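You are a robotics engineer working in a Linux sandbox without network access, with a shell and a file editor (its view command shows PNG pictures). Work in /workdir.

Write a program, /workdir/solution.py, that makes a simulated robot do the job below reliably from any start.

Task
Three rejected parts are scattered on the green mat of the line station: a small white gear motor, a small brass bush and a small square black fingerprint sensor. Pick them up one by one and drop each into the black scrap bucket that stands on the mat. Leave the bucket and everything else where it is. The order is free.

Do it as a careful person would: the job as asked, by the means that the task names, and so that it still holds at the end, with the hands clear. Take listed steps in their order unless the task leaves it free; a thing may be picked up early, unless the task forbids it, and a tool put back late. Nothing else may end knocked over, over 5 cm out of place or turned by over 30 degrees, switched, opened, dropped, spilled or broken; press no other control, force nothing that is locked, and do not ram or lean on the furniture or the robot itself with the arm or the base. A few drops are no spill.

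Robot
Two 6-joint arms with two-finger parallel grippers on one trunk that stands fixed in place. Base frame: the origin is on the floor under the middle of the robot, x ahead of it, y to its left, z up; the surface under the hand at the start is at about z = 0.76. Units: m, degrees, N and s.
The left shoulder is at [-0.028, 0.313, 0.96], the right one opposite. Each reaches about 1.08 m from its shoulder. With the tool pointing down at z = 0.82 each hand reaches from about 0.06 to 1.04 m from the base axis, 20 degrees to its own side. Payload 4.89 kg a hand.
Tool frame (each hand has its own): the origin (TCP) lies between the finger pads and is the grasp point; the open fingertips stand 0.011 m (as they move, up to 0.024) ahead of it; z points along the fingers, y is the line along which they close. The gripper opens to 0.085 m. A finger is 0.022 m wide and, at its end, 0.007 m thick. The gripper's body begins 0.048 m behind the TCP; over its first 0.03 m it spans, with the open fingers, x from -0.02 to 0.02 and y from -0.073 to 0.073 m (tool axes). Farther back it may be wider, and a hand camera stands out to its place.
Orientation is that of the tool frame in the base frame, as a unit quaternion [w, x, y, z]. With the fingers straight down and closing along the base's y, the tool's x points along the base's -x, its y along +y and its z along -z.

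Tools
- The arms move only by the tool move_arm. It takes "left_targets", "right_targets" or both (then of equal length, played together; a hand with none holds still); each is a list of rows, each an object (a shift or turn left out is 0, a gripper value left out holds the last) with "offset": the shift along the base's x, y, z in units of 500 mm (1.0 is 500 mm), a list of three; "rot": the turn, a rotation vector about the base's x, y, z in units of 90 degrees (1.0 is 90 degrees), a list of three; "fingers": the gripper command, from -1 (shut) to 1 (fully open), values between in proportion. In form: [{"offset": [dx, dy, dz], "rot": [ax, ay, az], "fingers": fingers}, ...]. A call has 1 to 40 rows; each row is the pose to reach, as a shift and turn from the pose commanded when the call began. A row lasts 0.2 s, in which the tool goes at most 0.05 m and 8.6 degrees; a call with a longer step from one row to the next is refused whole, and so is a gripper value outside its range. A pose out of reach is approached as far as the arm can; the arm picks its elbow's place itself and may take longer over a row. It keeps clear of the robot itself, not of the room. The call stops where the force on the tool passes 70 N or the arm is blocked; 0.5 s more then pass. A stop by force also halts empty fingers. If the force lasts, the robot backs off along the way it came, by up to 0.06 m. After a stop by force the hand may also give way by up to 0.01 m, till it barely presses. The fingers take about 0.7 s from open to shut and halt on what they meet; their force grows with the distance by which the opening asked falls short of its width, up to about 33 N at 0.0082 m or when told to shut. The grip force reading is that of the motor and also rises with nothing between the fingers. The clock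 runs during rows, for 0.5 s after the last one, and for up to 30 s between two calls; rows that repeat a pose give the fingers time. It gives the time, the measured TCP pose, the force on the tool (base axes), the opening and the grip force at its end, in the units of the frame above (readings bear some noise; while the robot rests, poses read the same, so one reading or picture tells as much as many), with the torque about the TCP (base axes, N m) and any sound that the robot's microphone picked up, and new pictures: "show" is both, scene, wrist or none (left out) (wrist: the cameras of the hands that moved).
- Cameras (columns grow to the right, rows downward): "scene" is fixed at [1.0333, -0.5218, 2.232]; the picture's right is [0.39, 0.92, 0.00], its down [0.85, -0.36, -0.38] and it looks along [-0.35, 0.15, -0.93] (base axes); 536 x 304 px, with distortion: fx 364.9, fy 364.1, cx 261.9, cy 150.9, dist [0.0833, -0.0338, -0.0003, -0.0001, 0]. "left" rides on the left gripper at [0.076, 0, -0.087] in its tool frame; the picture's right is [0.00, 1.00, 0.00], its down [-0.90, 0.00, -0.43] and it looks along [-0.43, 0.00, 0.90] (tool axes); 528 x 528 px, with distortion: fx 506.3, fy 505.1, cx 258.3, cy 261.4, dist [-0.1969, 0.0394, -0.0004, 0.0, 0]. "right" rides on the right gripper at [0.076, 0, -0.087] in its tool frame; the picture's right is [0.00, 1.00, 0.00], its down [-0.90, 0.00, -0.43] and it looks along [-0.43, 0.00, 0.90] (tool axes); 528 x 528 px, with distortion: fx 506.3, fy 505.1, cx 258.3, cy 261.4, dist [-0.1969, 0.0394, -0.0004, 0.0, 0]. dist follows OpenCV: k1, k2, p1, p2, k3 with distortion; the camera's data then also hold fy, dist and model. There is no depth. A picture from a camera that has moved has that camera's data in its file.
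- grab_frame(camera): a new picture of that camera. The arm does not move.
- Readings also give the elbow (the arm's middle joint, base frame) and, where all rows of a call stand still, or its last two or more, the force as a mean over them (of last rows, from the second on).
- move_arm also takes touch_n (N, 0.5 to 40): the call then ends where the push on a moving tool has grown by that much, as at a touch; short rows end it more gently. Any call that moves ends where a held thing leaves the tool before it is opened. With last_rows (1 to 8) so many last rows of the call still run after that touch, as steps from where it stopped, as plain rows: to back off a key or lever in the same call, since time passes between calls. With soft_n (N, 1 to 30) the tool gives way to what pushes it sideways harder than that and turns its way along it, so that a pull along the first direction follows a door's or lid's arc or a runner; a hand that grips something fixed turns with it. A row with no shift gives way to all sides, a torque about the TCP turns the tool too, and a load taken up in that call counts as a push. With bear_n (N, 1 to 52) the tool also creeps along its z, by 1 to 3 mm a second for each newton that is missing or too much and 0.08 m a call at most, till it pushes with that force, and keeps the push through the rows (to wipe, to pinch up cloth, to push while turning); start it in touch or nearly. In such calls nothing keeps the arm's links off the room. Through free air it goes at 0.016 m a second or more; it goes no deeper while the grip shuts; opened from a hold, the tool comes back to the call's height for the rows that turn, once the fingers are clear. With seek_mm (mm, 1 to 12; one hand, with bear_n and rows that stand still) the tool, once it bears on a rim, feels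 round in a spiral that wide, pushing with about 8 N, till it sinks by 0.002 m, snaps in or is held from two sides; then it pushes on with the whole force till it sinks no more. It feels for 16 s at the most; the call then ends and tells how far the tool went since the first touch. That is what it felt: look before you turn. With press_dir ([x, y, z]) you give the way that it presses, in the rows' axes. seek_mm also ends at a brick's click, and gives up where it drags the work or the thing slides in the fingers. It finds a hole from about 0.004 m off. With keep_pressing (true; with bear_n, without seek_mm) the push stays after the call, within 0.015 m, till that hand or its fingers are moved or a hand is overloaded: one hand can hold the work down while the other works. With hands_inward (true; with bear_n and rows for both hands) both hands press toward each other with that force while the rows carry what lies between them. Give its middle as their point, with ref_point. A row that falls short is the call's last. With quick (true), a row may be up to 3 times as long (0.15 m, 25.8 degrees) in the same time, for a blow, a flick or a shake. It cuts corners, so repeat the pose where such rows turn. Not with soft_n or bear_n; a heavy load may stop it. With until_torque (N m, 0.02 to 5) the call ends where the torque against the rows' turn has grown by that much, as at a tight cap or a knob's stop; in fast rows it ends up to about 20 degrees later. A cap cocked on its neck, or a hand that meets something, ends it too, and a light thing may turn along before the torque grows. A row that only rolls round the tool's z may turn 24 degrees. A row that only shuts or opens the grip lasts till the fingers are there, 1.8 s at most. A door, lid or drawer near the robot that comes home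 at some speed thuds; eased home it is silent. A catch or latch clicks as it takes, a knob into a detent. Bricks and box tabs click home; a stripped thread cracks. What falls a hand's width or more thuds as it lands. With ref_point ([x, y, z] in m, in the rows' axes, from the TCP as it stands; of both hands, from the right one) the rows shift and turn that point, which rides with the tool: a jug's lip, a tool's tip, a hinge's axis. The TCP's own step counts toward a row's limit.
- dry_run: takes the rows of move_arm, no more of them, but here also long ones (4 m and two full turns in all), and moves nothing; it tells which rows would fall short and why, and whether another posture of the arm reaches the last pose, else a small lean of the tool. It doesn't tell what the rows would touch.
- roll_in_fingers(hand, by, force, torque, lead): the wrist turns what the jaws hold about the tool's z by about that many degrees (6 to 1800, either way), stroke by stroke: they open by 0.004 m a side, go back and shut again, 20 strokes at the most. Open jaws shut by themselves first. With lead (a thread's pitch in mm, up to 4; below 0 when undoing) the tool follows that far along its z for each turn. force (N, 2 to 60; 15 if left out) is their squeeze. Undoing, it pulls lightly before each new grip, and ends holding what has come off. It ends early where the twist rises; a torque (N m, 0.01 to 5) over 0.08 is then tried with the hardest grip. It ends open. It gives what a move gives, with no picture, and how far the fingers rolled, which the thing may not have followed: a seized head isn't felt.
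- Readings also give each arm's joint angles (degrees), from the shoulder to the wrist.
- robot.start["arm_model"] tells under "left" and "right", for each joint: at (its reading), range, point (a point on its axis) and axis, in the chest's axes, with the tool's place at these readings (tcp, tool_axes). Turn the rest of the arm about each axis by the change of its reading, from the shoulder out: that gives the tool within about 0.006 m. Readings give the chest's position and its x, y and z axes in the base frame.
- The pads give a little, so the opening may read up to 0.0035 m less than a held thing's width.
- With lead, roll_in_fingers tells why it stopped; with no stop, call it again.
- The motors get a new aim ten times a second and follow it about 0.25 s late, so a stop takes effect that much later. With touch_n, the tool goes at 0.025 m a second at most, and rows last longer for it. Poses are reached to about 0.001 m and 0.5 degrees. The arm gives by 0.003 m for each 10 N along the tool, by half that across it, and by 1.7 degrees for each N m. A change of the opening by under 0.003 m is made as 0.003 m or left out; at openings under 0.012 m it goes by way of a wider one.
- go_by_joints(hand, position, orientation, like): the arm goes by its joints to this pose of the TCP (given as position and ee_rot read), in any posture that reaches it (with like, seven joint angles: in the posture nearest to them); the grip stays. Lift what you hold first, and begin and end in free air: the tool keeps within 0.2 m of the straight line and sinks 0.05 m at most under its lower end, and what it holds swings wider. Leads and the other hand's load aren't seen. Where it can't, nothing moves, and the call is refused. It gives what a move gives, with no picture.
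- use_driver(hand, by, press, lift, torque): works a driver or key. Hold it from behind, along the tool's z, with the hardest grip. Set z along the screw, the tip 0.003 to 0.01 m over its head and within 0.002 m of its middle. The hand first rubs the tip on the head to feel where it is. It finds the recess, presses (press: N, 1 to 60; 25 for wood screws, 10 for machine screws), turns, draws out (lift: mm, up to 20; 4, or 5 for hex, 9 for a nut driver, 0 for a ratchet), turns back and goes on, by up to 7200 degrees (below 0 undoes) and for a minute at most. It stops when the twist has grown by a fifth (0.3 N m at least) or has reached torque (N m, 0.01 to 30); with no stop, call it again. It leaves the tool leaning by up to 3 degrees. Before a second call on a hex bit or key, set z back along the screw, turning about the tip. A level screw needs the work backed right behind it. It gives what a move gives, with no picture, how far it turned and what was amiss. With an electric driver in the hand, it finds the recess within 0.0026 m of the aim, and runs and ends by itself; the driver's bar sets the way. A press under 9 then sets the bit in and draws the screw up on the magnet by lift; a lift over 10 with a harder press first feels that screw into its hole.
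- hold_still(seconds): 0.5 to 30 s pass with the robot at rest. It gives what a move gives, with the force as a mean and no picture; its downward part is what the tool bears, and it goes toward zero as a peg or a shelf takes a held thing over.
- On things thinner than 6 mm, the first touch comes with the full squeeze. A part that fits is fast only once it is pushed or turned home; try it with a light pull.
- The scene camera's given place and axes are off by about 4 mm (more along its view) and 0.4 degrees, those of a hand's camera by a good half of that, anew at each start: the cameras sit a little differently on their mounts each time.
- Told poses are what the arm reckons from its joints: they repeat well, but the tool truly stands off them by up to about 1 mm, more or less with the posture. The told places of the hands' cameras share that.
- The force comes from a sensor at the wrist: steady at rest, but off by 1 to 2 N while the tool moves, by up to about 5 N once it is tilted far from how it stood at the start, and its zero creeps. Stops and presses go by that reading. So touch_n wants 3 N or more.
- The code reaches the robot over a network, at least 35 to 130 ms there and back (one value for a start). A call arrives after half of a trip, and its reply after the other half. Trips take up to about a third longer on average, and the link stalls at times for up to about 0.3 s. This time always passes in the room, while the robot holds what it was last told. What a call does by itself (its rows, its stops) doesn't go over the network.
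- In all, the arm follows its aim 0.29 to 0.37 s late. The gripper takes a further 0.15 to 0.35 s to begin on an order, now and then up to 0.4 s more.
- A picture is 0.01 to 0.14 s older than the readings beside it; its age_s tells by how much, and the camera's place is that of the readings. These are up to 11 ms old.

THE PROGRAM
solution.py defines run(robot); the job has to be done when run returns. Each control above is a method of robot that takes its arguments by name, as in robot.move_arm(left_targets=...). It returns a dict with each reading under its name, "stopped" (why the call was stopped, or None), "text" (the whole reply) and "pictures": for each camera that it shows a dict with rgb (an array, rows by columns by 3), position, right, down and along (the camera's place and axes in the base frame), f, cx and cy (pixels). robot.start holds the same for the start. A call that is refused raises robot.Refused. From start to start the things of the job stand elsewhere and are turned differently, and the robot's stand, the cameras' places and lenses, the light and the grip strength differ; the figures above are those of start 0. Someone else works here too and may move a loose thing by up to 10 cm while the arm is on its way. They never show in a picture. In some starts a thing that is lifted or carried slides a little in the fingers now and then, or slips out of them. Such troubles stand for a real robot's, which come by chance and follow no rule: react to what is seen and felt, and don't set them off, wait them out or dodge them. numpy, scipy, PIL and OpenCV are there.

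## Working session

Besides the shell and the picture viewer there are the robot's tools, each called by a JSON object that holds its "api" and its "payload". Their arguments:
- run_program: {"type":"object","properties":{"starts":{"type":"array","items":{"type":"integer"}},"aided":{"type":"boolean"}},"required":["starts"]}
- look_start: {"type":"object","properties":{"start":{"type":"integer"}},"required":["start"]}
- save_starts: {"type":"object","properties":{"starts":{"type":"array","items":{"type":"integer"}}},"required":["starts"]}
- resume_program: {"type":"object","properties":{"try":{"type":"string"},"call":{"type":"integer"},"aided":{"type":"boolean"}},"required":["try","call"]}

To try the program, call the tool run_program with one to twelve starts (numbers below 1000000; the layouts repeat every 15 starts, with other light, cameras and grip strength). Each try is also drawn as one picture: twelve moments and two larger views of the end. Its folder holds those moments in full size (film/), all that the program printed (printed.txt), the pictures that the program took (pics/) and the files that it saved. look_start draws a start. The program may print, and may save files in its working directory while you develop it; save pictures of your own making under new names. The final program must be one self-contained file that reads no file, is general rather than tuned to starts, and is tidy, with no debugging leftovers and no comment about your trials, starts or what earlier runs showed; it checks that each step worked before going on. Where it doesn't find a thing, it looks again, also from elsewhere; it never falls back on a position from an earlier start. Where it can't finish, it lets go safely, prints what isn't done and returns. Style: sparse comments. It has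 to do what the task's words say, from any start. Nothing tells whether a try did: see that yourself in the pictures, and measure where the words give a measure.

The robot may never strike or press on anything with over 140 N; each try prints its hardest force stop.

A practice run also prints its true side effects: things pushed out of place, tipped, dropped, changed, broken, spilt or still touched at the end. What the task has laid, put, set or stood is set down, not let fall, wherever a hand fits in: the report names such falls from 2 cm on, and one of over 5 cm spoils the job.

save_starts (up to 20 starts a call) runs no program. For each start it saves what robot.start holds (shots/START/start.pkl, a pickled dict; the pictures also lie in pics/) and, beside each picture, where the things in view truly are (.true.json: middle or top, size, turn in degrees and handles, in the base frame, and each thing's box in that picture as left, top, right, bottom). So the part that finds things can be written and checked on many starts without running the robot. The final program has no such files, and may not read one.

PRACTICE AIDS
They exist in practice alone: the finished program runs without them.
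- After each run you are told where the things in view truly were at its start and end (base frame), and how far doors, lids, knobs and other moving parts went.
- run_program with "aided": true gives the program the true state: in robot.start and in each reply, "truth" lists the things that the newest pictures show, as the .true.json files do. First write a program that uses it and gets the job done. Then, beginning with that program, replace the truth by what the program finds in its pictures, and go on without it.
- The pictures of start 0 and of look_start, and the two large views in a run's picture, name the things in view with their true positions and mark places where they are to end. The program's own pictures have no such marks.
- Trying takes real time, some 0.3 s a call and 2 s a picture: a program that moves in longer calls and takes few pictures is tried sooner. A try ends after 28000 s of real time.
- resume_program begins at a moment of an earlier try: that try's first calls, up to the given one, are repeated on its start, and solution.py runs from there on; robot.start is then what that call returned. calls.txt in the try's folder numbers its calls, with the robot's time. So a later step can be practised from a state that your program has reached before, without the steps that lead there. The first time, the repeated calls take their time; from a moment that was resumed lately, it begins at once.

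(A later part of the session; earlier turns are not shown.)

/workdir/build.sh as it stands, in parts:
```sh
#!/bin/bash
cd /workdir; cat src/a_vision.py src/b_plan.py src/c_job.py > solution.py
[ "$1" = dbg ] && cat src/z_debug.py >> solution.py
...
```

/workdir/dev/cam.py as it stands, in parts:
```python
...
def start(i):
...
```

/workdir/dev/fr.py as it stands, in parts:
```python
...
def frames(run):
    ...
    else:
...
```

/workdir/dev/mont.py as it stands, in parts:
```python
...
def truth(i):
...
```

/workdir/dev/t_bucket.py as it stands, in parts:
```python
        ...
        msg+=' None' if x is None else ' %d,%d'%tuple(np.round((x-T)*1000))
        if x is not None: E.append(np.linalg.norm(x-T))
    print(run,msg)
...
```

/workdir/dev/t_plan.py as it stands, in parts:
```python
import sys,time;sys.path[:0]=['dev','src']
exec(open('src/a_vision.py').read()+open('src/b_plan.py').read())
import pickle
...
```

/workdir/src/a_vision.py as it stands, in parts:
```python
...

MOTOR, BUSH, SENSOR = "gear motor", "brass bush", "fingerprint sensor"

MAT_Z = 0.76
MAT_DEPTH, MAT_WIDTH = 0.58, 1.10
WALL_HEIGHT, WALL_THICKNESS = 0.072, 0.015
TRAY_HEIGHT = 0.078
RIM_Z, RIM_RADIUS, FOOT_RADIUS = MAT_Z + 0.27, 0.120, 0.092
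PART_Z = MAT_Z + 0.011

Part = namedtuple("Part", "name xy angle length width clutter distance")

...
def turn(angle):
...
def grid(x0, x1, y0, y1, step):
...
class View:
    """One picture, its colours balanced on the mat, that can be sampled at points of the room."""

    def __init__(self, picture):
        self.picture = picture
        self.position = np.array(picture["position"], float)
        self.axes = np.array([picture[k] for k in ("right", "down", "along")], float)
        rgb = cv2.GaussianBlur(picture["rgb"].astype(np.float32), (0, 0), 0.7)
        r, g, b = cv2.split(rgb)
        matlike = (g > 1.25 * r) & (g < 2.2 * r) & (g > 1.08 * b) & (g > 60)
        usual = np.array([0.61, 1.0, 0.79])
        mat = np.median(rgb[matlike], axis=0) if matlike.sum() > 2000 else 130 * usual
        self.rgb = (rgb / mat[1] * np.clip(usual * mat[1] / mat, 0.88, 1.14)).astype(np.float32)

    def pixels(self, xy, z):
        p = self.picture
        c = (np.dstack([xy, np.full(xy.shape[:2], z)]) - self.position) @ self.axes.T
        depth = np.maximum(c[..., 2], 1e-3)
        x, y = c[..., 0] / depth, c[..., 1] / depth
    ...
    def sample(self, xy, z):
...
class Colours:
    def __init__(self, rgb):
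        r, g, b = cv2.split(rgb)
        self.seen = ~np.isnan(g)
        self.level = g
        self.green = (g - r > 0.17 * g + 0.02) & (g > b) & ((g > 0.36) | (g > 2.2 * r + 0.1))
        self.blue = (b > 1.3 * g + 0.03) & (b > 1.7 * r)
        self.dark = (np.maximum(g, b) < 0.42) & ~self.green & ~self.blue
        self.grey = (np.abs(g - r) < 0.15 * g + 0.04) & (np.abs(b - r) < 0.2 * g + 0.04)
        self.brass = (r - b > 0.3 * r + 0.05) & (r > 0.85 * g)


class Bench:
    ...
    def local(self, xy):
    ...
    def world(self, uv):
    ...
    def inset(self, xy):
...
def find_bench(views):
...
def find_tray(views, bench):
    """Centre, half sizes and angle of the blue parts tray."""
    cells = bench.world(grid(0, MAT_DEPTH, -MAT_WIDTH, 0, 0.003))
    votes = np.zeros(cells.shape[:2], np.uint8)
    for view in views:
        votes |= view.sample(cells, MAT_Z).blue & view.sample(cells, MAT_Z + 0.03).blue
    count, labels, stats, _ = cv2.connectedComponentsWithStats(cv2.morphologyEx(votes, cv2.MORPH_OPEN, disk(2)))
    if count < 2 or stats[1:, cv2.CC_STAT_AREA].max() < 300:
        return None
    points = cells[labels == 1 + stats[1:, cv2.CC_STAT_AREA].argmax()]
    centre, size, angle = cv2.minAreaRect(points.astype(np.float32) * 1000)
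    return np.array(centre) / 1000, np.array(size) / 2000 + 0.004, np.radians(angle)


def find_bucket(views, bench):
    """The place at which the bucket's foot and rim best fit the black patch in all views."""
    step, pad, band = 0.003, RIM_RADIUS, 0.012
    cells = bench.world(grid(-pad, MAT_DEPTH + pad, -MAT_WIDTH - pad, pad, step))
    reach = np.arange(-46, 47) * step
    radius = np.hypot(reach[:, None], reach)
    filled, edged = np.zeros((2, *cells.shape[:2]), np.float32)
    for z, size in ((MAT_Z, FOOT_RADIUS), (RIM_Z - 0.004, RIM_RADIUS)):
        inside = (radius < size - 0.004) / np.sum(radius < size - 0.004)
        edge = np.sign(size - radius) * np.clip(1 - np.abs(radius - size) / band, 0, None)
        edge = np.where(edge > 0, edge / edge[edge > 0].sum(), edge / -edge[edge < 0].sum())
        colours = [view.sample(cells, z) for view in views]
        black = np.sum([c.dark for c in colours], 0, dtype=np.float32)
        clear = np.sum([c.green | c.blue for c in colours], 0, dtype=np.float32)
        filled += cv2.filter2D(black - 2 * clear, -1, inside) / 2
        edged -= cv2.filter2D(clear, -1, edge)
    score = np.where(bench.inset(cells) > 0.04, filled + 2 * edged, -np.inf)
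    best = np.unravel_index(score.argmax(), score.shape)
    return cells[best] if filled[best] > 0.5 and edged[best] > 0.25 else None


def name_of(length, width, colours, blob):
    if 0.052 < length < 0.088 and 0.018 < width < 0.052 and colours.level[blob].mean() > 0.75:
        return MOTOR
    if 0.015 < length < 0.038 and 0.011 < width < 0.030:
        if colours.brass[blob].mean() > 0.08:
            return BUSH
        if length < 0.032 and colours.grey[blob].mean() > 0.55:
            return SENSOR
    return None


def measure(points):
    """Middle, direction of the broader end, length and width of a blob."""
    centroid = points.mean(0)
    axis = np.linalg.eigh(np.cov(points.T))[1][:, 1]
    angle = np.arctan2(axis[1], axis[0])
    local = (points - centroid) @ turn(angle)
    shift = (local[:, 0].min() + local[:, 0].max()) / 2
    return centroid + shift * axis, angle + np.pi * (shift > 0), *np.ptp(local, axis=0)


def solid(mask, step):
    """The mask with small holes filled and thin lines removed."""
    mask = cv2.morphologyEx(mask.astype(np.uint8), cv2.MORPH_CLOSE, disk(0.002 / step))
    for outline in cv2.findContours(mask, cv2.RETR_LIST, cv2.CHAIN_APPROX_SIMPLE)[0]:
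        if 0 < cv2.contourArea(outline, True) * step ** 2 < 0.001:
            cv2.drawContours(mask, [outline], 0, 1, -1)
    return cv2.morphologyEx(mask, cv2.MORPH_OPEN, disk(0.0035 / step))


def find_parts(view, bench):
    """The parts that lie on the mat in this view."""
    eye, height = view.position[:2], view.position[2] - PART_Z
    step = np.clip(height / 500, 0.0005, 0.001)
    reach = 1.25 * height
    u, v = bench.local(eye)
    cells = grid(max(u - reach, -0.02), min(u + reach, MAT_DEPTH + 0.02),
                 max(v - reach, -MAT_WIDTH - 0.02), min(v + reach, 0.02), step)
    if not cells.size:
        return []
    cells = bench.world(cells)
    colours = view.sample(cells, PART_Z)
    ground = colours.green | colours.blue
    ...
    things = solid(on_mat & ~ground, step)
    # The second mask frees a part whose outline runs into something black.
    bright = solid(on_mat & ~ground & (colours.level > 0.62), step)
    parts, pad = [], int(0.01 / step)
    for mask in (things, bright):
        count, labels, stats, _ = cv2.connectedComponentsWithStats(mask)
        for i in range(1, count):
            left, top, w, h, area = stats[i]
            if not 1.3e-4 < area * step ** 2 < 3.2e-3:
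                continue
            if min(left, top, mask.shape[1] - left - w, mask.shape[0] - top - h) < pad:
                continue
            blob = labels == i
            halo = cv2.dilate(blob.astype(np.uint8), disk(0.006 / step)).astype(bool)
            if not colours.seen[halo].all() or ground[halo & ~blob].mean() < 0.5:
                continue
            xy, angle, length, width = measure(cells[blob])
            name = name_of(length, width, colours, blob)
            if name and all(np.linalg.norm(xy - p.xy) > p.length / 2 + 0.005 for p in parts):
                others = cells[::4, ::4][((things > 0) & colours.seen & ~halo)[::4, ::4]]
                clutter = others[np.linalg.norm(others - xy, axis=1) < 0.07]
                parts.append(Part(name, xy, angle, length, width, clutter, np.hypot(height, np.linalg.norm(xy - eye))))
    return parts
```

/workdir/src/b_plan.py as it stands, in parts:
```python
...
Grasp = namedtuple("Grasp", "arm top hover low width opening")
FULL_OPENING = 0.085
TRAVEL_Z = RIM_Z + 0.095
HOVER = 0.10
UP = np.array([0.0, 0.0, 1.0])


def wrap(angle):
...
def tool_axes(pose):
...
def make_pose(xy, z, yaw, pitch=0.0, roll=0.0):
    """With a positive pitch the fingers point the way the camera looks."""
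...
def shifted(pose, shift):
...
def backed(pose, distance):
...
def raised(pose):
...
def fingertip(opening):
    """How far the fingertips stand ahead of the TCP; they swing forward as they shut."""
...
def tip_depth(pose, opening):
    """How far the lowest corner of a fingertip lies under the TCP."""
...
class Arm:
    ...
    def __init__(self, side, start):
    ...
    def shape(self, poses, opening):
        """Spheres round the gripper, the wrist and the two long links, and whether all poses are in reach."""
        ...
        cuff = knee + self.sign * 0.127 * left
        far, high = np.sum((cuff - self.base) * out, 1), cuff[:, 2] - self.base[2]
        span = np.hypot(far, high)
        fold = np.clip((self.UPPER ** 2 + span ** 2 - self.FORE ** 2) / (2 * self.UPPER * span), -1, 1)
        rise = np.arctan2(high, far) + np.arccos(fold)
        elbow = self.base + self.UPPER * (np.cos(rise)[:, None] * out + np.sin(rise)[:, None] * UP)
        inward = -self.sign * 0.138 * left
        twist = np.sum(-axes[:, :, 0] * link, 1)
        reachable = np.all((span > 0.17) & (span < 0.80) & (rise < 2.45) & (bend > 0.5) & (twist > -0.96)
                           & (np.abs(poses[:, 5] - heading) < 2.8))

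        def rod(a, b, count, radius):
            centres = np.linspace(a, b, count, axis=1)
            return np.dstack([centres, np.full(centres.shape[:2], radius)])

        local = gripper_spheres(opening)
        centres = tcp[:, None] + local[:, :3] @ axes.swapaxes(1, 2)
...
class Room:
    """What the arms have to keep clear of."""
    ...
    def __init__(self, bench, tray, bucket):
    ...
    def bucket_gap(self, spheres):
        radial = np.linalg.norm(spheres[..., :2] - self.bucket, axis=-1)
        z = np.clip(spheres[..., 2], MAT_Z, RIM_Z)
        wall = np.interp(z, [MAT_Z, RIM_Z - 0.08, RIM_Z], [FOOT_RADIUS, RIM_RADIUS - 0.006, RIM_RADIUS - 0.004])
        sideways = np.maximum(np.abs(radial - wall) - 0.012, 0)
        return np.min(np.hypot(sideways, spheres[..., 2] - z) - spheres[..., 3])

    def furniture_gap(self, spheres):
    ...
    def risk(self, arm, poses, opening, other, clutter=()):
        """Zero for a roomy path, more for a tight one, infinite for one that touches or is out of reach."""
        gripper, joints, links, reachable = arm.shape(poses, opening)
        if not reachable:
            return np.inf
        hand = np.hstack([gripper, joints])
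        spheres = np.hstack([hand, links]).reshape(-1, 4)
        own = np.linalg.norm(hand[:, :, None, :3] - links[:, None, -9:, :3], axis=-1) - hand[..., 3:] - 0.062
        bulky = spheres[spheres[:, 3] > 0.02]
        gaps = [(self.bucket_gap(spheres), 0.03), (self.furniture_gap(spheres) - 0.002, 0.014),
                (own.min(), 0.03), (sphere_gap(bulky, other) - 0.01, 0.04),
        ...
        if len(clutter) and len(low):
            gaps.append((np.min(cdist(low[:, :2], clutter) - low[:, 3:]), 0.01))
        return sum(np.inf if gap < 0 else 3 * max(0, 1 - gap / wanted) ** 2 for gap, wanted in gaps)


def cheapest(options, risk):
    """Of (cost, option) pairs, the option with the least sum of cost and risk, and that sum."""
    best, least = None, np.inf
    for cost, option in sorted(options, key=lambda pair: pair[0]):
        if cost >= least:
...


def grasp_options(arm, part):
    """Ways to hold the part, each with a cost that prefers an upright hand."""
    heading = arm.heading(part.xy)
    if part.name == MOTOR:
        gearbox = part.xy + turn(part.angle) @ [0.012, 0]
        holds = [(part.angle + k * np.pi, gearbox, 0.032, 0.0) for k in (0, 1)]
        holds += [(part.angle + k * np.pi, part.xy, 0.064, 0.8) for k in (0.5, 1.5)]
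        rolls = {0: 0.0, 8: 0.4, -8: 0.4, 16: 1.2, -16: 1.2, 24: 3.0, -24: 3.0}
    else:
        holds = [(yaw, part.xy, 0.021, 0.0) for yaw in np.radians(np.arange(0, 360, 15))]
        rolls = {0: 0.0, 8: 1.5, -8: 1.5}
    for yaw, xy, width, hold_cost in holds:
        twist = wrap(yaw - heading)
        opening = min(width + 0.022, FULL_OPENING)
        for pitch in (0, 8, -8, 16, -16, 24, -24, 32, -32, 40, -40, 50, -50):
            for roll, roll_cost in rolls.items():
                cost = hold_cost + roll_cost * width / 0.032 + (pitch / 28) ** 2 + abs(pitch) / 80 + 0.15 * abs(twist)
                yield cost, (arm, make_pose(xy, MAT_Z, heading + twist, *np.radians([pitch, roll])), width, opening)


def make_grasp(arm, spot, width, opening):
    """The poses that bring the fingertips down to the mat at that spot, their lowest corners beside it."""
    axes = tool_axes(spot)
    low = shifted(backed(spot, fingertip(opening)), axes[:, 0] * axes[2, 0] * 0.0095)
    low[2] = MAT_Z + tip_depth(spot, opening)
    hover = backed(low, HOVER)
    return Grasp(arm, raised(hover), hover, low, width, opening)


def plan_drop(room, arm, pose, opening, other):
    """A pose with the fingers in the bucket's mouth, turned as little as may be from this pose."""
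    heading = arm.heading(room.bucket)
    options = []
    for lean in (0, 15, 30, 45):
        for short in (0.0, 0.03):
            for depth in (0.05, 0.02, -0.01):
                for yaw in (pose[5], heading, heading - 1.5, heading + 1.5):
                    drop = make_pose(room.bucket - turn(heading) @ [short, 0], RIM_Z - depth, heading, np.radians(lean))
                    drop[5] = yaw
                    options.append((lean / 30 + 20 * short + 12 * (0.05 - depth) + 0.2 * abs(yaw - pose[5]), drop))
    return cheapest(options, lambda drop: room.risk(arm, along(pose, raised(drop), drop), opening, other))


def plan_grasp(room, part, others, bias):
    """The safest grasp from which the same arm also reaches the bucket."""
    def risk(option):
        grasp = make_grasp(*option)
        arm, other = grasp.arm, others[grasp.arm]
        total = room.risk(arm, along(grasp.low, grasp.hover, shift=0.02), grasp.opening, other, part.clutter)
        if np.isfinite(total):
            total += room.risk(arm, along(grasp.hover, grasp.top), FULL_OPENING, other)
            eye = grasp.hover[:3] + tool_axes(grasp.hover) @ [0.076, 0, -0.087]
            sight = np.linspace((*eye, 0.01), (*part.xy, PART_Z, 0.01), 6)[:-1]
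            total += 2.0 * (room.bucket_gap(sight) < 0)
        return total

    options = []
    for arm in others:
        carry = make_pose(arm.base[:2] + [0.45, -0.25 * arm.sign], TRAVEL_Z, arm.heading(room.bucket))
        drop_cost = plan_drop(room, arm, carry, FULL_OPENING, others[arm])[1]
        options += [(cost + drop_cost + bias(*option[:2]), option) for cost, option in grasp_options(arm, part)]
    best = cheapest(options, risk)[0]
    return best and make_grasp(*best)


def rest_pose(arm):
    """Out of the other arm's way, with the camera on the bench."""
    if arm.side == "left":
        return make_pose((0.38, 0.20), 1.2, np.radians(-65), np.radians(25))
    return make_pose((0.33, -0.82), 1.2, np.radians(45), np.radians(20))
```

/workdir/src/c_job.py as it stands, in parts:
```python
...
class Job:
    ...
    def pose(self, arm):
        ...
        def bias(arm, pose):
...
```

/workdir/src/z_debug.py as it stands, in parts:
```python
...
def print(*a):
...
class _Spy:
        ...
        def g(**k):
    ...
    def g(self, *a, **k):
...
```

View /tmp/m.png

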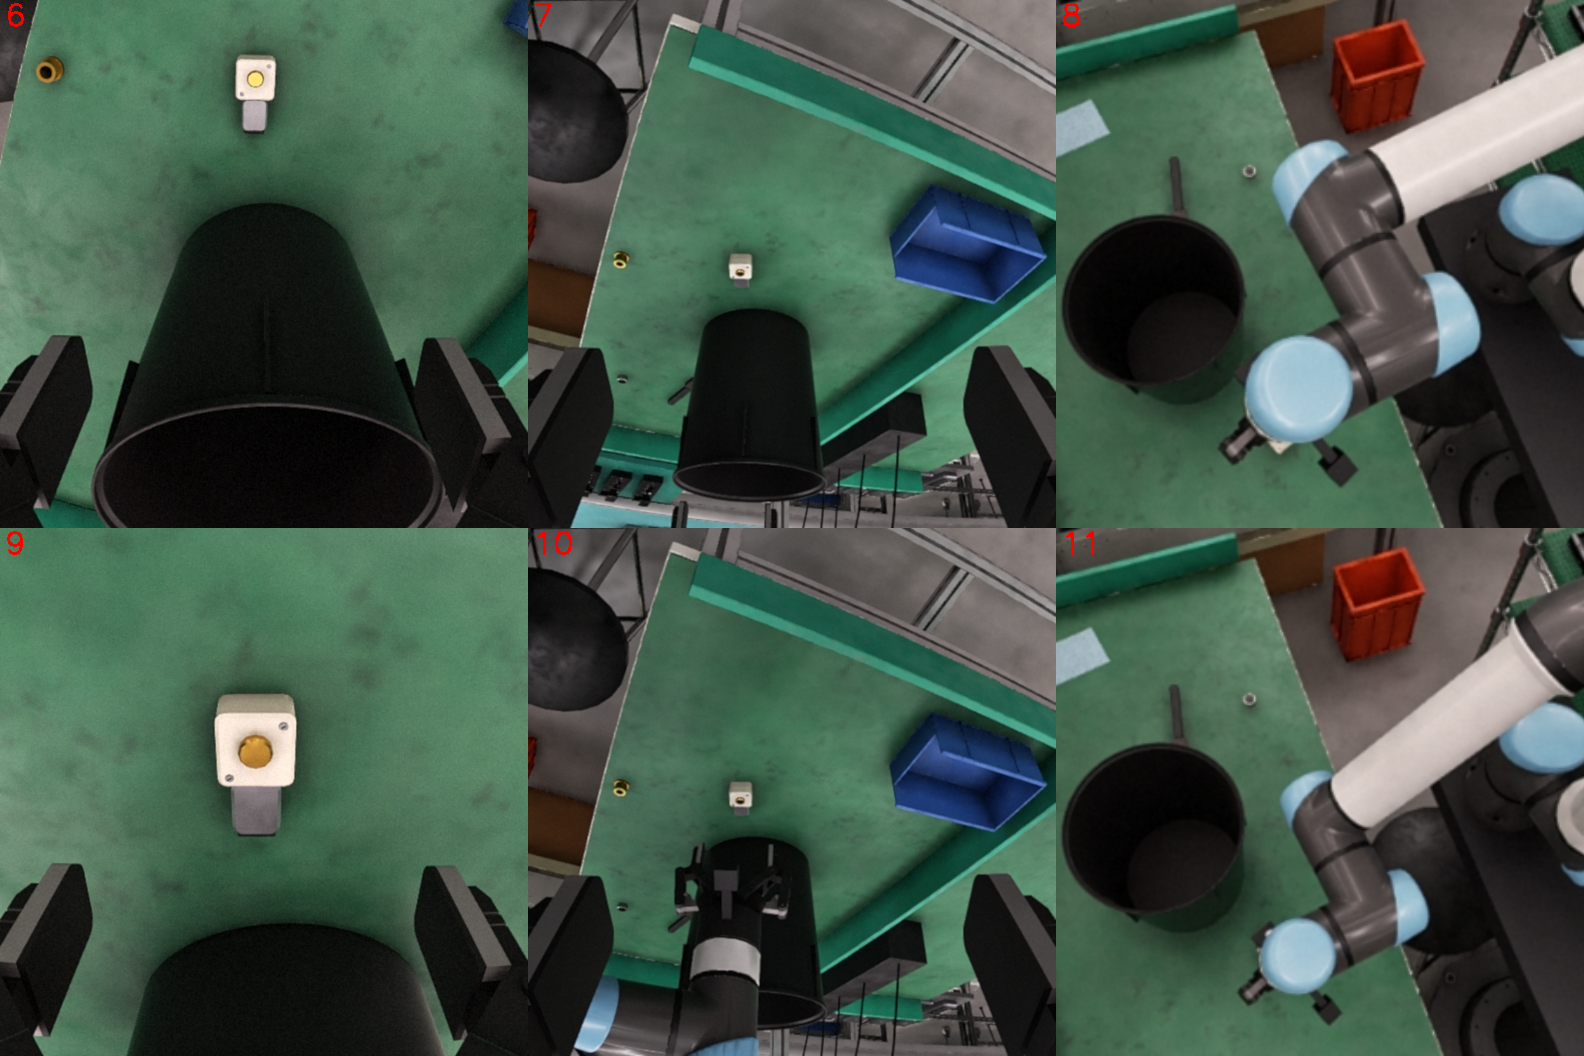

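```bash
cd /workdir && cp -r src src_v1 && python3 - <<'E'
s=open('src/a_vision.py').read()
s=s.replace("""    filled, edged = np.zeros((2, *cells.shape[:2]), np.float32)
""","""    filled, edged = np.zeros((2, *cells.shape[:2]), np.float32)
    weights = [min(1, 0.6 / (view.position[2] - MAT_Z)) ** 2 for view in views]
""")
s=s.replace("""        black = np.sum([c.dark for c in colours], 0, dtype=np.float32)
        clear = np.sum([c.green | c.blue for c in colours], 0, dtype=np.float32)
""","""        black = sum(w * c.dark for w, c in zip(weights, colours)).astype(np.float32)
        clear = sum(w * (c.green | c.blue) for w, c in zip(weights, colours)).astype(np.float32)
""")
s=s.replace("    return cells[best] if filled","    find_bucket.q = (filled[best], edged[best])\n    return cells[best] if filled")
open('src/a_vision.py','w').write(s)
E
sed -i 's/^        if x is not None: E.append/        msg+="(%.1f %.2f)"%find_bucket.q\n        if x is not None: E.append/' dev/t_bucket.py; python3 dev/t_bucket.py '007_*' '008_*'
```

```text
007_start0  0,6(1.1 0.40) None(0.5 0.28) -3,3(1.9 0.52) -3,3(1.9 0.54) -9,0(1.6 0.65) -3,3(1.1 0.52) -3,3(1.9 0.55) -3,3(2.0 0.56) -6,-6(1.3 0.58) -3,3(1.1 0.44) -3,0(1.9 0.58)
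008_start1  1,6(1.7 0.70) -2,-9(1.1 0.63) 4,-3(1.7 0.65) -2,6(1.8 1.25) -2,6(1.3 1.03) -2,6(1.9 0.87) -2,6(1.8 0.98) -2,6(1.4 0.81) -2,6(1.9 0.90)
008_start10  -5,4(2.0 0.95) -2,4(1.7 0.69) -2,1(1.9 0.67) -2,4(2.0 1.07) -2,7(1.4 0.79) -2,1(1.9 0.69) -2,4(1.2 0.59) -2,4(1.2 0.59) -2,1(1.9 0.64)
008_start11  2,8(1.2 0.74) -1,11(0.9 0.39) -1,8(2.0 0.91) -1,8(1.3 0.94) 2,8(1.2 0.74) 2,8(2.1 0.95) 2,8(1.2 0.73) 2,8(1.2 0.73) 2,8(2.1 0.83)
008_start12  -9,8(1.3 0.75) -12,8(0.9 0.42) -9,8(2.1 0.68) -6,2(1.8 0.93) -6,5(1.4 0.74) -9,8(2.1 0.69) -9,8(1.1 0.61) -9,8(1.2 0.64) -6,2(2.2 0.64)
008_start2  -5,7(1.9 0.97) -5,7(1.4 0.74) -5,7(1.9 0.62) -5,7(1.7 0.97) -5,7(1.3 0.79) 1,-2(1.9 0.65) -5,7(1.2 0.64) -5,7(1.2 0.61) -5,7(1.9 0.65)
008_start3  -2,6(2.0 0.90) 4,3(1.6 0.60) 1,0(2.0 0.69) 1,3(1.7 0.66) 4,0(1.2 0.55) 1,0(2.0 0.71) 4,0(1.2 0.54) 4,0(1.2 0.53) 1,0(2.0 0.72)
008_start4  -2,5(1.7 0.90) 1,11(1.2 0.44) 1,8(2.0 0.64) 1,8(1.3 0.71) -2,8(1.1 0.51) 1,8(2.1 0.73) 1,8(1.2 0.62) 1,8(1.2 0.63) -2,-4(1.5 0.66) 1,8(1.2 0.63) 1,8(1.2 0.64) 1,8(2.0 0.60)
008_start5  1,-3(1.7 0.78) -2,-6(1.3 0.68) -2,0(1.6 0.73) 1,-3(1.3 0.56) -2,0(1.3 0.86) -2,-3(1.3 0.62) -2,-3(1.3 0.71) -2,0(2.2 1.21) -2,-3(1.8 0.89) -5,-6(1.2 0.66) -5,-6(1.2 0.67) -2,-3(1.6 0.72) -2,-3(1.3 0.63)
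008_start6  -4,10(1.2 0.70) -4,10(1.1 0.53) -4,10(2.0 0.79) -7,7(1.5 0.95) -4,10(1.2 0.71) -4,10(2.0 0.73) -4,10(1.2 0.72) -4,10(1.2 0.71) -7,7(2.0 0.70)
008_start7  -1,5(1.2 0.54) 5,2(0.7 0.32) -1,2(2.0 0.66) -1,2(1.1 0.69) -1,5(0.9 0.40) -1,2(2.0 0.60) -7,-1(1.2 0.71) -1,2(1.2 0.57) -1,2(2.0 0.56)
008_start8  8,1(1.5 0.64) 8,1(1.2 0.58) 5,1(1.1 0.41) 5,-2(1.9 0.56) 8,1(1.2 0.39) 5,1(1.1 0.31) 8,1(2.0 0.63) 5,1(1.2 0.39) 5,1(1.2 0.37) 2,-2(1.4 0.59) 5,1(1.2 0.39) 8,1(1.1 0.40) 2,-2(2.0 0.61)
008_start9  0,7(1.7 0.92) 0,10(1.2 0.62) 0,4(2.1 0.78) 0,7(1.2 0.58) 0,4(1.0 0.49) 0,4(2.1 0.77) 3,7(1.2 0.61) 0,7(1.2 0.60) 0,1(2.1 0.68)
[0.0063 0.0108 0.0144]
```

```bash
cd /workdir && cat > /tmp/edge.py <<'E'
import sys,glob,os;sys.path[:0]=['dev','src']
from a_vision import *
from fr import frames
R={}
for run in sorted(glob.glob('runs/008_*')):
    run=os.path.basename(run); F=frames(run)
    for t,c,p,T,st in F[:36]:
        if 'scrap bin' not in T: continue
        v=View(p); B=np.array(T['scrap bin']['centre'][:2]); d=v.position[:2]-B; a0=np.arctan2(d[1],d[0]); D=np.linalg.norm(d)
        rr=np.arange(.07,.15,.0005)
        for z,angs in ((MAT_Z,(0,20,-20,40,-40)),(.85,(75,-75)),(.93,(75,-75)),(RIM_Z-.004,(90,-90,120,-120,150,-150,180))):
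            for a in angs:
                if z<1 and D<.25: continue
                u=np.array([np.cos(a0+np.radians(a)),np.sin(a0+np.radians(a))])
                col=v.sample((B+rr[:,None]*u)[None],z); g=col.green[0]
                if col.seen.all() and not g[:10].any() and g[-30:].all():
                    R.setdefault((c=='scene',z,abs(a),'far' if D>.5 else 'near'),[]).append(rr[np.argmax(g)])
for k in sorted(R): print(k,len(R[k]),np.percentile(R[k],[10,50,90]).round(4))
E
python3 /tmp/edge.py
```

```text
(False, 0.76, 0, 'far') 117 [0.0905 0.0975 0.103 ]
(False, 0.76, 0, 'near') 56 [0.0948 0.0985 0.1018]
(False, 0.76, 20, 'far') 229 [0.09   0.098  0.1025]
(False, 0.76, 20, 'near') 112 [0.0945 0.0985 0.101 ]
(False, 0.76, 40, 'far') 220 [0.094  0.0965 0.102 ]
(False, 0.76, 40, 'near') 97 [0.094  0.098  0.1005]
(False, 0.85, 75, 'far') 195 [0.0967 0.102  0.1075]
(False, 0.85, 75, 'near') 59 [0.0964 0.1    0.1045]
(False, 0.93, 75, 'far') 139 [0.1025 0.1075 0.113 ]
(False, 0.93, 75, 'near') 45 [0.1032 0.109  0.1195]
(False, 1.026, 90, 'far') 116 [0.1145 0.1215 0.1275]
(False, 1.026, 90, 'near') 25 [0.1167 0.1195 0.1225]
(False, 1.026, 120, 'far') 58 [0.1165 0.1265 0.132 ]
(False, 1.026, 120, 'near') 38 [0.1189 0.1218 0.1257]
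(False, 1.026, 150, 'far') 20 [0.115  0.1163 0.1295]
(False, 1.026, 150, 'near') 12 [0.1206 0.122  0.1264]
(False, 1.026, 180, 'far') 9 [0.1299 0.1305 0.1316]
(False, 1.026, 180, 'near') 19 [0.1214 0.124  0.1277]
(True, 0.76, 0, 'far') 11 [0.0975 0.098  0.0995]
(True, 0.76, 0, 'near') 32 [0.0796 0.0825 0.0945]
(True, 0.76, 20, 'far') 22 [0.097 0.097 0.098]
(True, 0.76, 20, 'near') 72 [0.0766 0.087  0.098 ]
(True, 0.76, 40, 'far') 22 [0.0956 0.0973 0.098 ]
(True, 0.76, 40, 'near') 68 [0.08  0.089 0.092]
(True, 0.85, 75, 'far') 20 [0.0985 0.1008 0.103 ]
(True, 0.85, 75, 'near') 82 [0.0885 0.116  0.118 ]
(True, 0.93, 75, 'far') 20 [0.1085 0.1095 0.1105]
(True, 0.93, 75, 'near') 82 [0.1005 0.119  0.12  ]
(True, 1.026, 90, 'far') 9 [0.1175 0.118  0.1185]
(True, 1.026, 90, 'near') 235 [0.1077 0.118  0.1285]
(True, 1.026, 120, 'far') 10 [0.1205 0.121  0.121 ]
(True, 1.026, 120, 'near') 238 [0.1109 0.1185 0.1285]
(True, 1.026, 150, 'far') 19 [0.1205 0.123  0.1245]
(True, 1.026, 150, 'near') 196 [0.1085 0.119  0.1265]
(True, 1.026, 180, 'far') 6 [0.1213 0.1215 0.122 ]
(True, 1.026, 180, 'near') 98 [0.115  0.1185 0.1275]
```

```bash
cd /workdir && sed -i 's/MAT_Z + 0.27, 0.120, 0.092/MAT_Z + 0.27, 0.121, 0.098/' src/a_vision.py && python3 dev/t_bucket.py '007_*' '008_*' | sed 's/([^)]*)//g'
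```

```text
007_start0  2,-1 None 2,-1 2,-1 2,-1 2,-1 2,-1 2,-1 2,-1 2,-1 2,-1
008_start1  -3,-1 -3,-1 -3,-1 0,2 0,2 0,2 0,2 -3,2 0,2
008_start10  0,0 0,0 3,-3 0,0 3,0 3,-3 3,-3 3,-3 3,-3
008_start11  4,1 4,4 4,1 4,1 4,1 4,1 4,1 4,1 4,1
008_start12  -7,1 -7,4 -7,1 -7,1 -7,1 -7,1 -10,1 -10,1 -7,1
008_start2  -3,-3 -6,0 -3,-3 -3,-3 -6,0 -3,0 -6,0 -6,0 -3,0
008_start3  3,-4 3,-4 6,-7 6,-4 6,-7 6,-7 6,-7 6,-7 6,-7
008_start4  3,1 0,4 3,1 3,1 3,1 3,1 3,1 3,1 3,1 3,1 3,1 3,1
008_start5  -3,-1 0,2 3,-7 3,-10 3,-10 3,-10 3,-10 0,2 0,-1 0,2 0,-1 3,-7 0,-7
008_start6  -2,3 -2,3 -2,3 -2,3 -2,3 -2,3 -2,3 -2,3 -2,3
008_start7  1,-5 4,-8 1,-2 1,-5 1,-5 1,-5 1,-5 1,-5 1,-5
008_start8  4,-6 4,-6 4,-6 4,-6 7,-6 7,-6 4,-6 4,-6 4,-6 4,-6 4,-6 7,-6 4,-6
008_start9  2,3 2,3 2,3 5,0 5,3 2,3 5,0 5,0 5,0
[0.0041 0.0092 0.0102]
```

```bash
cd /workdir && python3 - <<'E'
s=open('src/a_vision.py').read()
def rep(a,b):
    global s
    assert s.count(a)==1,a
    s=s.replace(a,b)
rep("    find_bucket.q = (filled[best], edged[best])\n","")
rep('''        self.rgb = (rgb / mat[1] * np.clip(usual * mat[1] / mat, 0.88, 1.14)).astype(np.float32)
''','''        self.rgb = (rgb / mat[1] * np.clip(usual * mat[1] / mat, 0.88, 1.14)).astype(np.float32)
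        if camera != "scene":
            # The open fingers cover the lower corners.
            down, across = (np.indices(g.shape) - [[[picture["cy"]]], [[picture["cx"]]]]) / picture["f"]
            self.rgb[(down > 0.13) & (np.abs(across) > 0.29)] = np.nan
''')
rep('''    def __init__(self, picture):
        self.picture = picture
''','''    def __init__(self, reply, camera):
        self.picture = picture = reply["pictures"][camera]
''')
rep("""        self.brass = (r - b > 0.3 * r + 0.05) & (r > 0.85 * g)
""","""        self.brass = (r - b > 0.3 * r + 0.05) & (r > 0.85 * g)
        self.cream = (g > 0.9) & (r > 0.96 * b) & ~self.green
""")
rep("view.sample(cells, MAT_Z + 0.03).blue","view.sample(cells, MAT_Z + 0.06).blue")
rep("np.array(size) / 2000 + 0.004","np.array(size) / 2000 + 0.008")
rep('''def find_bucket(views, bench):
    """The place at which the bucket's foot and rim best fit the black patch in all views."""
    step, pad, band = 0.003, RIM_RADIUS, 0.012
    cells = bench.world(grid(-pad, MAT_DEPTH + pad, -MAT_WIDTH - pad, pad, step))
''','''def find_bucket(views, bench, near=None):
    """The place at which the bucket's foot and rim best fit the black patch in all views."""
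    step, pad, band = 0.003, RIM_RADIUS, 0.012
    cells = bench.world(grid(-pad, MAT_DEPTH + pad, -MAT_WIDTH - pad, pad, step))
''')
rep('''    score = np.where(bench.inset(cells) > 0.04, filled + 2 * edged, -np.inf)
''','''    possible = bench.inset(cells) > 0.04
    if near is not None:
        possible &= np.linalg.norm(cells - near, axis=-1) < 0.15
    score = np.where(possible, filled + 2 * edged, -np.inf)
''')
a=s.index("def name_of"); b=s.index("def measure")
s=s[:a]+s[b:]
rep('''def solid(mask, step):''','''def identify(cells, blob, colours, slope):
    """Name, middle and direction of the part that the blob shows, or None.

    A slanted view draws the part out by its height times the slope.
    """
    points = cells[blob]
    along, across = np.ptp(points @ turn(np.arctan2(slope[1], slope[0])), axis=0)
    if 0.011 < across < 0.030 and 0.011 < along < 0.030 + 0.016 * np.linalg.norm(slope) and along + across > 0.03:
        if colours.brass[blob].mean() > 0.08:
            return BUSH, points.mean(0) + 0.004 * slope, 0.0
        if colours.grey[blob].mean() > 0.55:
            return SENSOR, points.mean(0) + 0.001 * slope, 0.0
    elif colours.cream[blob].mean() > 0.2:
        step = np.linalg.norm(cells[1, 0] - cells[0, 0])
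        shift = np.round(0.007 * slope / step).astype(int)
        footprint = cells[np.roll(blob, shift, (0, 1)) & np.roll(blob, -shift, (0, 1))]
        if len(footprint) * step ** 2 > 6e-4:
            xy, angle, length, width = measure(footprint)
            if 0.052 < length < 0.082 and 0.016 < width < 0.048:
                return MOTOR, xy, angle
    return None


def solid(mask, step):''')
rep("reach = 1.25 * height","reach = max(1.25 * height, 0.3)")
rep("< 3.2e-3:","< 4.5e-3:")
a=s.index("            xy, angle, length, width = measure(cells[blob])")
s=s[:a]+'''            offset = cells[blob].mean(0) - eye
            found = identify(cells, blob, colours, offset / height)
            if found and all(np.linalg.norm(found[1] - p.xy) > LENGTH[p.name] / 2 + 0.005 for p in parts):
                others = cells[::4, ::4][((things > 0) & colours.seen & ~halo)[::4, ::4]]
                clutter = others[np.linalg.norm(others - found[1], axis=1) < 0.07]
                parts.append(Part(*found, clutter, np.hypot(height, np.linalg.norm(offset))))
    return parts


def bucket_contents(view, bucket):
    """Points of the bucket's floor on which something shines."""
    cells = bucket + grid(-0.1, 0.1, -0.1, 0.1, 0.001)
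    return cells[(view.sample(cells, PART_Z).level > 0.55) & (np.linalg.norm(cells - bucket, axis=-1) < 0.1)]
'''
rep('"name xy angle length width clutter distance"','"name xy angle clutter distance"')
rep('''"fingerprint sensor"

''','''"fingerprint sensor"
LENGTH = {SENSOR: 0.022, BUSH: 0.021, MOTOR: 0.064}

''')
open('src/a_vision.py','w').write(s)

s=open('src/b_plan.py').read()
rep("HOVER = 0.10\n","HOVER = 0.10\nBLOCKED = 50.0\n")
rep("(span < 0.80)","(span < 0.803)")
rep("[FOOT_RADIUS, RIM_RADIUS - 0.006, RIM_RADIUS - 0.004]","[FOOT_RADIUS - 0.005, RIM_RADIUS - 0.007, RIM_RADIUS - 0.005]")
rep('''"""Zero for a roomy path, more for a tight one, infinite for one that touches or is out of reach."""''','''"""Zero for a roomy path, more for a tight one, over BLOCKED for one that touches or is out of reach."""''')
rep("sum(np.inf if gap < 0 else 3 * max(0, 1 - gap / wanted) ** 2 for gap, wanted in gaps)","sum(BLOCKED * (gap < 0) + 3 * max(0, 1 - gap / wanted) ** 2 for gap, wanted in gaps)")
rep('''def cheapest(options, risk):
    """Of (cost, option) pairs, the option with the least sum of cost and risk, and that sum."""
    best, least = None, np.inf
''','''def cheapest(options, risk, limit=BLOCKED):
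    """Of (cost, option) pairs, the option with the least sum of cost and risk under the limit, and that sum."""
    best, least = None, limit
''')
a=s.index("def grasp_options"); b=s.index("def plan_drop")
s=s[:a]+'''def grasp_options(arm, part):
    """Ways to hold the part, each with a cost that prefers an upright hand."""
    heading = arm.heading(part.xy)
    if part.name == MOTOR:
        # The jaws pull the motor straight if they meet it a little askew.
        gearbox = part.xy + turn(part.angle) @ [0.012, 0]
        holds = [(part.angle + np.radians(side + skew), gearbox, 0.032, abs(skew) / 15)
                 for side in (0, 180) for skew in (0, 18, -18)]
        holds += [(part.angle + np.radians(side), part.xy, 0.064, 0.8) for side in (90, 270)]
    else:
        holds = [(yaw, part.xy, 0.021, 0.0) for yaw in np.radians(np.arange(0, 360, 15))]
    for yaw, xy, width, hold_cost in holds:
        twist = wrap(yaw - heading)
        # A roll lifts one fingertip off the mat by this much.
        for rise, rise_cost in ((0, 0.0), (0.0035, 0.6), (-0.0035, 0.6), (0.007, 2.0), (-0.007, 2.0)):
            for pitch in (0, 8, -8, 16, -16, 24, -24, 32, -32, 40, -40, 50, -50):
                cost = hold_cost + rise_cost * (1 if part.name == MOTOR else 2.5)
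                cost += (pitch / 28) ** 2 + abs(pitch) / 80 + 0.15 * abs(twist)
                yield cost, (arm, make_pose(xy, MAT_Z, heading + twist, np.radians(pitch), rise / width), width)


def make_grasp(arm, spot, width):
    """The poses that bring the fingertips down to the mat at that spot, their lowest corners beside it."""
    opening = min(width + 0.022, FULL_OPENING)
    axes = tool_axes(spot)
    low = shifted(backed(spot, fingertip(opening)), axes[:, 0] * axes[2, 0] * 0.0095)
    low[2] = MAT_Z + tip_depth(spot, opening)
    return Grasp(arm, None, backed(low, HOVER), low, width, opening)


def plan_lift(room, arm, pose, other, limit=BLOCKED):
    """The pose above the bucket's rim to which the hand rises most safely from this one."""
    angles = arm.heading(pose[:2]) + np.radians(np.arange(0, 360, 45))
    asides = [(0, 0)] + [turn(angle) @ [reach, 0] for reach in (0.05, 0.11, 0.17) for angle in angles]
    options = [(4 * np.linalg.norm(aside), raised(shifted(pose, [*aside, 0]))) for aside in asides]
    return cheapest(options, lambda top: room.risk(arm, along(pose, top, shift=0.03)[1:], FULL_OPENING, other), limit)


'''+s[b:]
a=s.index("def plan_grasp"); b=s.index("def rest_pose")
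s=s[:a]+'''def plan_grasp(room, part, others, bias):
    """The safest grasp from which the same arm also reaches the bucket."""
    def risk(option):
        grasp = make_grasp(*option)
        arm, other = grasp.arm, others[grasp.arm]
        total = room.risk(arm, along(grasp.low, grasp.hover, shift=0.02), grasp.opening, other, part.clutter)
        if total < BLOCKED:
            total += plan_lift(room, arm, grasp.hover, other)[1]
            eye = grasp.hover[:3] + tool_axes(grasp.hover) @ CAMERA
            sight = np.linspace((*eye, 0.008), (*part.xy, PART_Z, 0.008), 12)[:-1]
            total += 3.0 * (min(room.bucket_gap(sight), room.furniture_gap(sight)) < 0)
            total += 2.0 * max(0, np.linalg.norm(eye[:2] - part.xy) / (eye[2] - PART_Z) - 0.8)
        return total

    options = []
    for arm in others:
        carry = make_pose(arm.base[:2] + [0.45, -0.25 * arm.sign], TRAVEL_Z, arm.heading(room.bucket))
        drop_cost = plan_drop(room, arm, carry, others[arm])[1]
        options += [(cost + drop_cost + bias(*option[:2]), option) for cost, option in grasp_options(arm, part)]
    best = cheapest(options, risk)[0]
    if best is None:
        return None
    grasp = make_grasp(*best)
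    return grasp._replace(top=plan_lift(room, grasp.arm, grasp.hover, others[grasp.arm])[0])


'''+s[b:]
rep("def plan_drop(room, arm, pose, opening, other):","def plan_drop(room, arm, pose, other):")
rep("along(pose, raised(drop), drop), opening, other))","along(pose, raised(drop), drop), FULL_OPENING, other))")
rep("UP = np.array([0.0, 0.0, 1.0])\n","UP = np.array([0.0, 0.0, 1.0])\nCAMERA = np.array([0.076, 0.0, -0.087])\n")
open('src/b_plan.py','w').write(s)
E
cat > dev/t_plan.py <<'E'
import sys,time;sys.path[:0]=['dev','src']
exec(open('src/a_vision.py').read()+open('src/b_plan.py').read())
import pickle
from mont import truth
s=pickle.load(open('shots/0/start.pkl','rb')); arms=[Arm(k,s) for k in ('left','right')]
def body(a,p):
    x=np.hstack(a.shape(p[None],.085)[:3])[0]; return x[x[:,3]>.02]
others={arms[0]:body(arms[1],rest_pose(arms[1])),arms[1]:body(arms[0],rest_pose(arms[0]))}
def show(g,room):
    gr,j,l,_=g.arm.shape(along(g.low,g.hover,g.top,shift=.01),g.opening); sp=np.hstack([gr,j,l]).reshape(-1,4)
    d=plan_drop(room,g.arm,g.top,others[g.arm])[0]
    return f"{g.arm.side[0]} w{g.width} yaw {np.degrees(g.low[5]):.0f} lean {np.degrees(turn(-g.low[5])@g.low[3:5]).round()} aside {np.linalg.norm(g.top[:2]-g.hover[:2]):.2f} gaps {room.bucket_gap(sp):.3f} {room.furniture_gap(sp):.3f} drop "+('None' if d is None else f"{d[2]:.2f} {np.degrees(np.hypot(*d[3:5])):.0f}")
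def room_of(i):
    for k in range(i,100,15):
        st=pickle.load(open(f'shots/{k}/start.pkl','rb')); W=[View(st,n) for n in ('left','right')]
        b=find_bench(W)
        if b and find_tray(W,b) is not None: break
    T=truth(i); return Room(b,find_tray(W,b),np.array(T['scrap bin']['centre'][:2])),T
if __name__=='__main__':
  for i in range(15):
    room,T=room_of(i); print(i,'tray',room.tray and (room.bench.local(room.tray[0]).round(3),room.tray[1].round(3),round(np.degrees(room.tray[2]))))
    for n in (MOTOR,BUSH,SENSOR):
        t0=time.time(); p=Part(n,np.array(T[n]['centre'][:2]),np.radians(T[n]['yaw']-90),(),0)
        g=plan_grasp(room,p,others,lambda a,p:0)
        print(i,n[:5],'d %.3f'%np.linalg.norm(p.xy-room.bucket),g and show(g,room),'%.1fs'%(time.time()-t0))
E
python3 dev/t_plan.py
```

```text
0 tray (array([ 0.455, -0.113]), array([0.1  , 0.067]), 4)
0 gear  d 0.433 r w0.032 yaw 83 lean [0. 0.] aside 0.00 gaps 0.139 0.022 drop 0.98 0 0.1s
0 brass d 0.315 r w0.021 yaw -15 lean [0. 0.] aside 0.00 gaps 0.122 0.169 drop 0.98 0 0.1s
0 finge d 0.291 r w0.021 yaw -30 lean [0. 0.] aside 0.00 gaps 0.094 0.090 drop 0.98 0 0.1s
1 tray (array([ 0.457, -0.113]), array([0.1  , 0.067]), 4)
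1 gear  d 0.280 l w0.064 yaw -88 lean [0. 0.] aside 0.00 gaps 0.085 0.020 drop 1.01 15 0.2s
1 brass d 0.219 r w0.021 yaw 15 lean [ 0. -8.] aside 0.00 gaps 0.044 0.119 drop 0.98 0 0.2s
1 finge d 0.213 r w0.021 yaw 15 lean [0. 0.] aside 0.00 gaps 0.030 0.184 drop 0.98 0 0.2s
2 tray (array([ 0.456, -0.114]), array([0.1  , 0.068]), 4)
2 gear  d 0.314 r w0.032 yaw -27 lean [  0. -16.] aside 0.00 gaps 0.042 0.047 drop 0.98 0 0.1s
2 brass d 0.233 r w0.021 yaw 15 lean [ -0. -16.] aside 0.00 gaps 0.046 0.161 drop 0.98 0 0.2s
2 finge d 0.359 r w0.021 yaw -60 lean [0. 0.] aside 0.00 gaps 0.083 0.171 drop 0.98 0 0.1s
3 tray (array([ 0.462, -0.114]), array([0.102, 0.07 ]), 5)
3 gear  d 0.208 r w0.032 yaw -67 lean [0. 0.] aside 0.00 gaps 0.026 0.143 drop 0.98 0 0.1s
3 brass d 0.302 r w0.021 yaw -15 lean [0. 0.] aside 0.00 gaps 0.108 0.202 drop 0.98 0 0.1s
3 finge d 0.342 r w0.021 yaw -60 lean [0. 0.] aside 0.00 gaps 0.144 0.175 drop 0.98 0 0.1s
4 tray (array([ 0.458, -0.114]), array([0.102, 0.068]), 3)
4 gear  d 0.348 r w0.032 yaw -61 lean [0. 0.] aside 0.00 gaps 0.129 0.118 drop 0.98 0 0.1s
4 brass d 0.238 r w0.021 yaw 15 lean [  0. -24.] aside 0.00 gaps 0.028 0.018 drop 0.98 0 0.4s
4 finge d 0.362 r w0.021 yaw -60 lean [0. 0.] aside 0.00 gaps 0.164 0.176 drop 0.98 0 0.1s
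5 tray (array([ 0.46 , -0.114]), array([0.101, 0.068]), 4)
5 gear  d 0.274 l w0.032 yaw -128 lean [13. -0.] aside 0.11 gaps 0.059 0.019 drop 1.04 30 0.9s
5 brass d 0.246 r w0.021 yaw 15 lean [ 0. -8.] aside 0.00 gaps 0.033 0.149 drop 0.98 0 0.1s
5 finge d 0.292 r w0.021 yaw -45 lean [0. 0.] aside 0.00 gaps 0.089 0.172 drop 0.98 0 0.1s
6 tray (array([ 0.454, -0.116]), array([0.1  , 0.066]), 3)
6 gear  d 0.377 r w0.032 yaw 87 lean [0. 0.] aside 0.00 gaps 0.100 0.035 drop 0.98 0 0.1s
6 brass d 0.312 r w0.021 yaw 15 lean [0. 0.] aside 0.00 gaps 0.114 0.121 drop 0.98 0 0.1s
6 finge d 0.550 r w0.021 yaw -75 lean [0. 0.] aside 0.00 gaps 0.218 0.156 drop 0.98 0 0.1s
7 tray (array([ 0.457, -0.114]), array([0.1  , 0.067]), 3)
7 gear  d 0.486 r w0.032 yaw 66 lean [0. 0.] aside 0.00 gaps 0.150 0.026 drop 0.98 0 0.1s
7 brass d 0.345 r w0.021 yaw 15 lean [0. 0.] aside 0.00 gaps 0.056 0.115 drop 0.98 0 0.1s
7 finge d 0.321 r w0.021 yaw -60 lean [0. 0.] aside 0.00 gaps 0.124 0.202 drop 0.98 0 0.1s
8 tray (array([ 0.462, -0.117]), array([0.102, 0.068]), 4)
8 gear  d 0.305 r w0.032 yaw -39 lean [-0. 16.] aside 0.00 gaps 0.018 0.042 drop 0.98 0 0.1s
8 brass d 0.371 r w0.021 yaw 15 lean [0. 0.] aside 0.00 gaps 0.025 0.102 drop 0.98 0 0.1s
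8 finge d 0.324 r w0.021 yaw -45 lean [0. 0.] aside 0.00 gaps 0.034 0.134 drop 0.98 0 0.1s
9 tray (array([ 0.461, -0.113]), array([0.101, 0.069]), 4)
9 gear  d 0.225 r w0.032 yaw 11 lean [0. 0.] aside 0.00 gaps 0.034 0.169 drop 0.98 0 0.1s
9 brass d 0.346 r w0.021 yaw 15 lean [0. 0.] aside 0.00 gaps 0.041 0.085 drop 0.98 0 0.1s
9 finge d 0.514 r w0.021 yaw -75 lean [0. 0.] aside 0.00 gaps 0.268 0.076 drop 0.98 0 0.1s
10 tray (array([ 0.461, -0.116]), array([0.102, 0.068]), 4)
10 gear  d 0.224 r w0.032 yaw -48 lean [-0. -8.] aside 0.00 gaps 0.044 0.172 drop 0.98 0 0.1s
10 brass d 0.172 r w0.021 yaw -30 lean [  0. -16.] aside 0.00 gaps 0.021 0.088 drop 0.98 0 0.3s
10 finge d 0.421 r w0.021 yaw -60 lean [0. 0.] aside 0.00 gaps 0.224 0.177 drop 0.98 0 0.1s
11 tray (array([ 0.459, -0.113]), array([0.102, 0.069]), 5)
11 gear  d 0.366 r w0.032 yaw 67 lean [0. 0.] aside 0.00 gaps 0.069 0.019 drop 0.98 0 0.1s
11 brass d 0.362 r w0.021 yaw 30 lean [0. 0.] aside 0.00 gaps 0.147 0.103 drop 0.98 0 0.1s
11 finge d 0.393 r w0.021 yaw -45 lean [0. 0.] aside 0.00 gaps 0.182 0.119 drop 0.98 0 0.1s
12 tray (array([ 0.456, -0.115]), array([0.1  , 0.068]), 4)
12 gear  d 0.323 r w0.064 yaw -4 lean [ -0. -16.] aside 0.00 gaps 0.032 0.013 drop 0.98 0 0.1s
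12 brass d 0.284 r w0.021 yaw 0 lean [0. 0.] aside 0.00 gaps 0.097 0.177 drop 0.98 0 0.1s
12 finge d 0.338 r w0.021 yaw -60 lean [0. 0.] aside 0.00 gaps 0.142 0.172 drop 0.98 0 0.1s
13 tray (array([ 0.454, -0.117]), array([0.101, 0.067]), 3)
13 gear  d 0.247 l w0.032 yaw -75 lean [0. 0.] aside 0.00 gaps 0.043 0.034 drop 1.01 15 0.1s
13 brass d 0.277 l w0.021 yaw -60 lean [0. 8.] aside 0.00 gaps 0.071 0.010 drop 1.01 15 0.6s
13 finge d 0.224 r w0.021 yaw -30 lean [ 0. 16.] aside 0.00 gaps 0.031 0.112 drop 0.98 0 0.1s
14 tray (array([ 0.457, -0.114]), array([0.1  , 0.068]), 4)
14 gear  d 0.293 r w0.032 yaw 99 lean [0. 0.] aside 0.00 gaps 0.035 0.127 drop 0.98 0 0.1s
14 brass d 0.396 r w0.021 yaw 75 lean [0. 0.] aside 0.00 gaps 0.054 0.015 drop 0.98 0 0.1s
14 finge d 0.171 r w0.021 yaw 75 lean [  0. -16.] aside 0.00 gaps 0.020 0.203 drop 0.98 0 0.6s
```

```bash
cd /workdir && cat > dev/t_rand.py <<'E'
import sys;sys.path[:0]=['dev']
from t_plan import *
N=int(sys.argv[1]); tot=bad=0
for i in map(int,sys.argv[2:]):
    room,T=room_of(i); rng=np.random.default_rng(i)
    for n in (MOTOR,BUSH,SENSOR):
        k=0
        while k<N:
            xy=np.array(T[n]['centre'][:2])+turn(rng.uniform(0,7))@[rng.uniform(.04,.10),0]; r=LENGTH[n]/2; ang=rng.uniform(0,7)
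            c,h,a=room.tray; tg=np.linalg.norm(np.maximum(np.abs((xy-c)@turn(a))-h+.008,0))
            ins=room.bench.inset(xy); d=np.linalg.norm(xy-room.bucket)
            if ins<r+.01 or d<.12+r or tg<r+.005: continue
            k+=1; tot+=1; t0=time.time()
            g=plan_grasp(room,Part(n,xy,ang,(),0),others,lambda a,p:0)
            dt=time.time()-t0
            if g is None or dt>3: print(i,n[:5],xy.round(3),'ang %.0f d %.3f inset %.3f tray %.3f'%(np.degrees(ang)%180,d,ins,tg),g and show(g,room),'%.1fs'%dt,flush=True)
            bad+=g is None
print(bad,'of',tot)
E
export OMP_NUM_THREADS=1 OPENBLAS_NUM_THREADS=1; (python3 dev/t_rand.py 10 0 2 4 6 8 10 12 14 > /tmp/r0.txt &  python3 dev/t_rand.py 10 1 3 5 7 9 11 13 > /tmp/r1.txt; wait); cat /tmp/r0.txt /tmp/r1.txt
```

```text
0 of 240
5 gear  [ 0.75  -0.177] ang 154 d 0.286 inset 0.154 tray 0.044 None 1.0s
5 gear  [ 0.828 -0.164] ang 94 d 0.353 inset 0.076 tray 0.037 None 0.9s
5 gear  [ 0.86  -0.217] ang 7 d 0.351 inset 0.043 tray 0.092 None 0.8s
3 of 210
```

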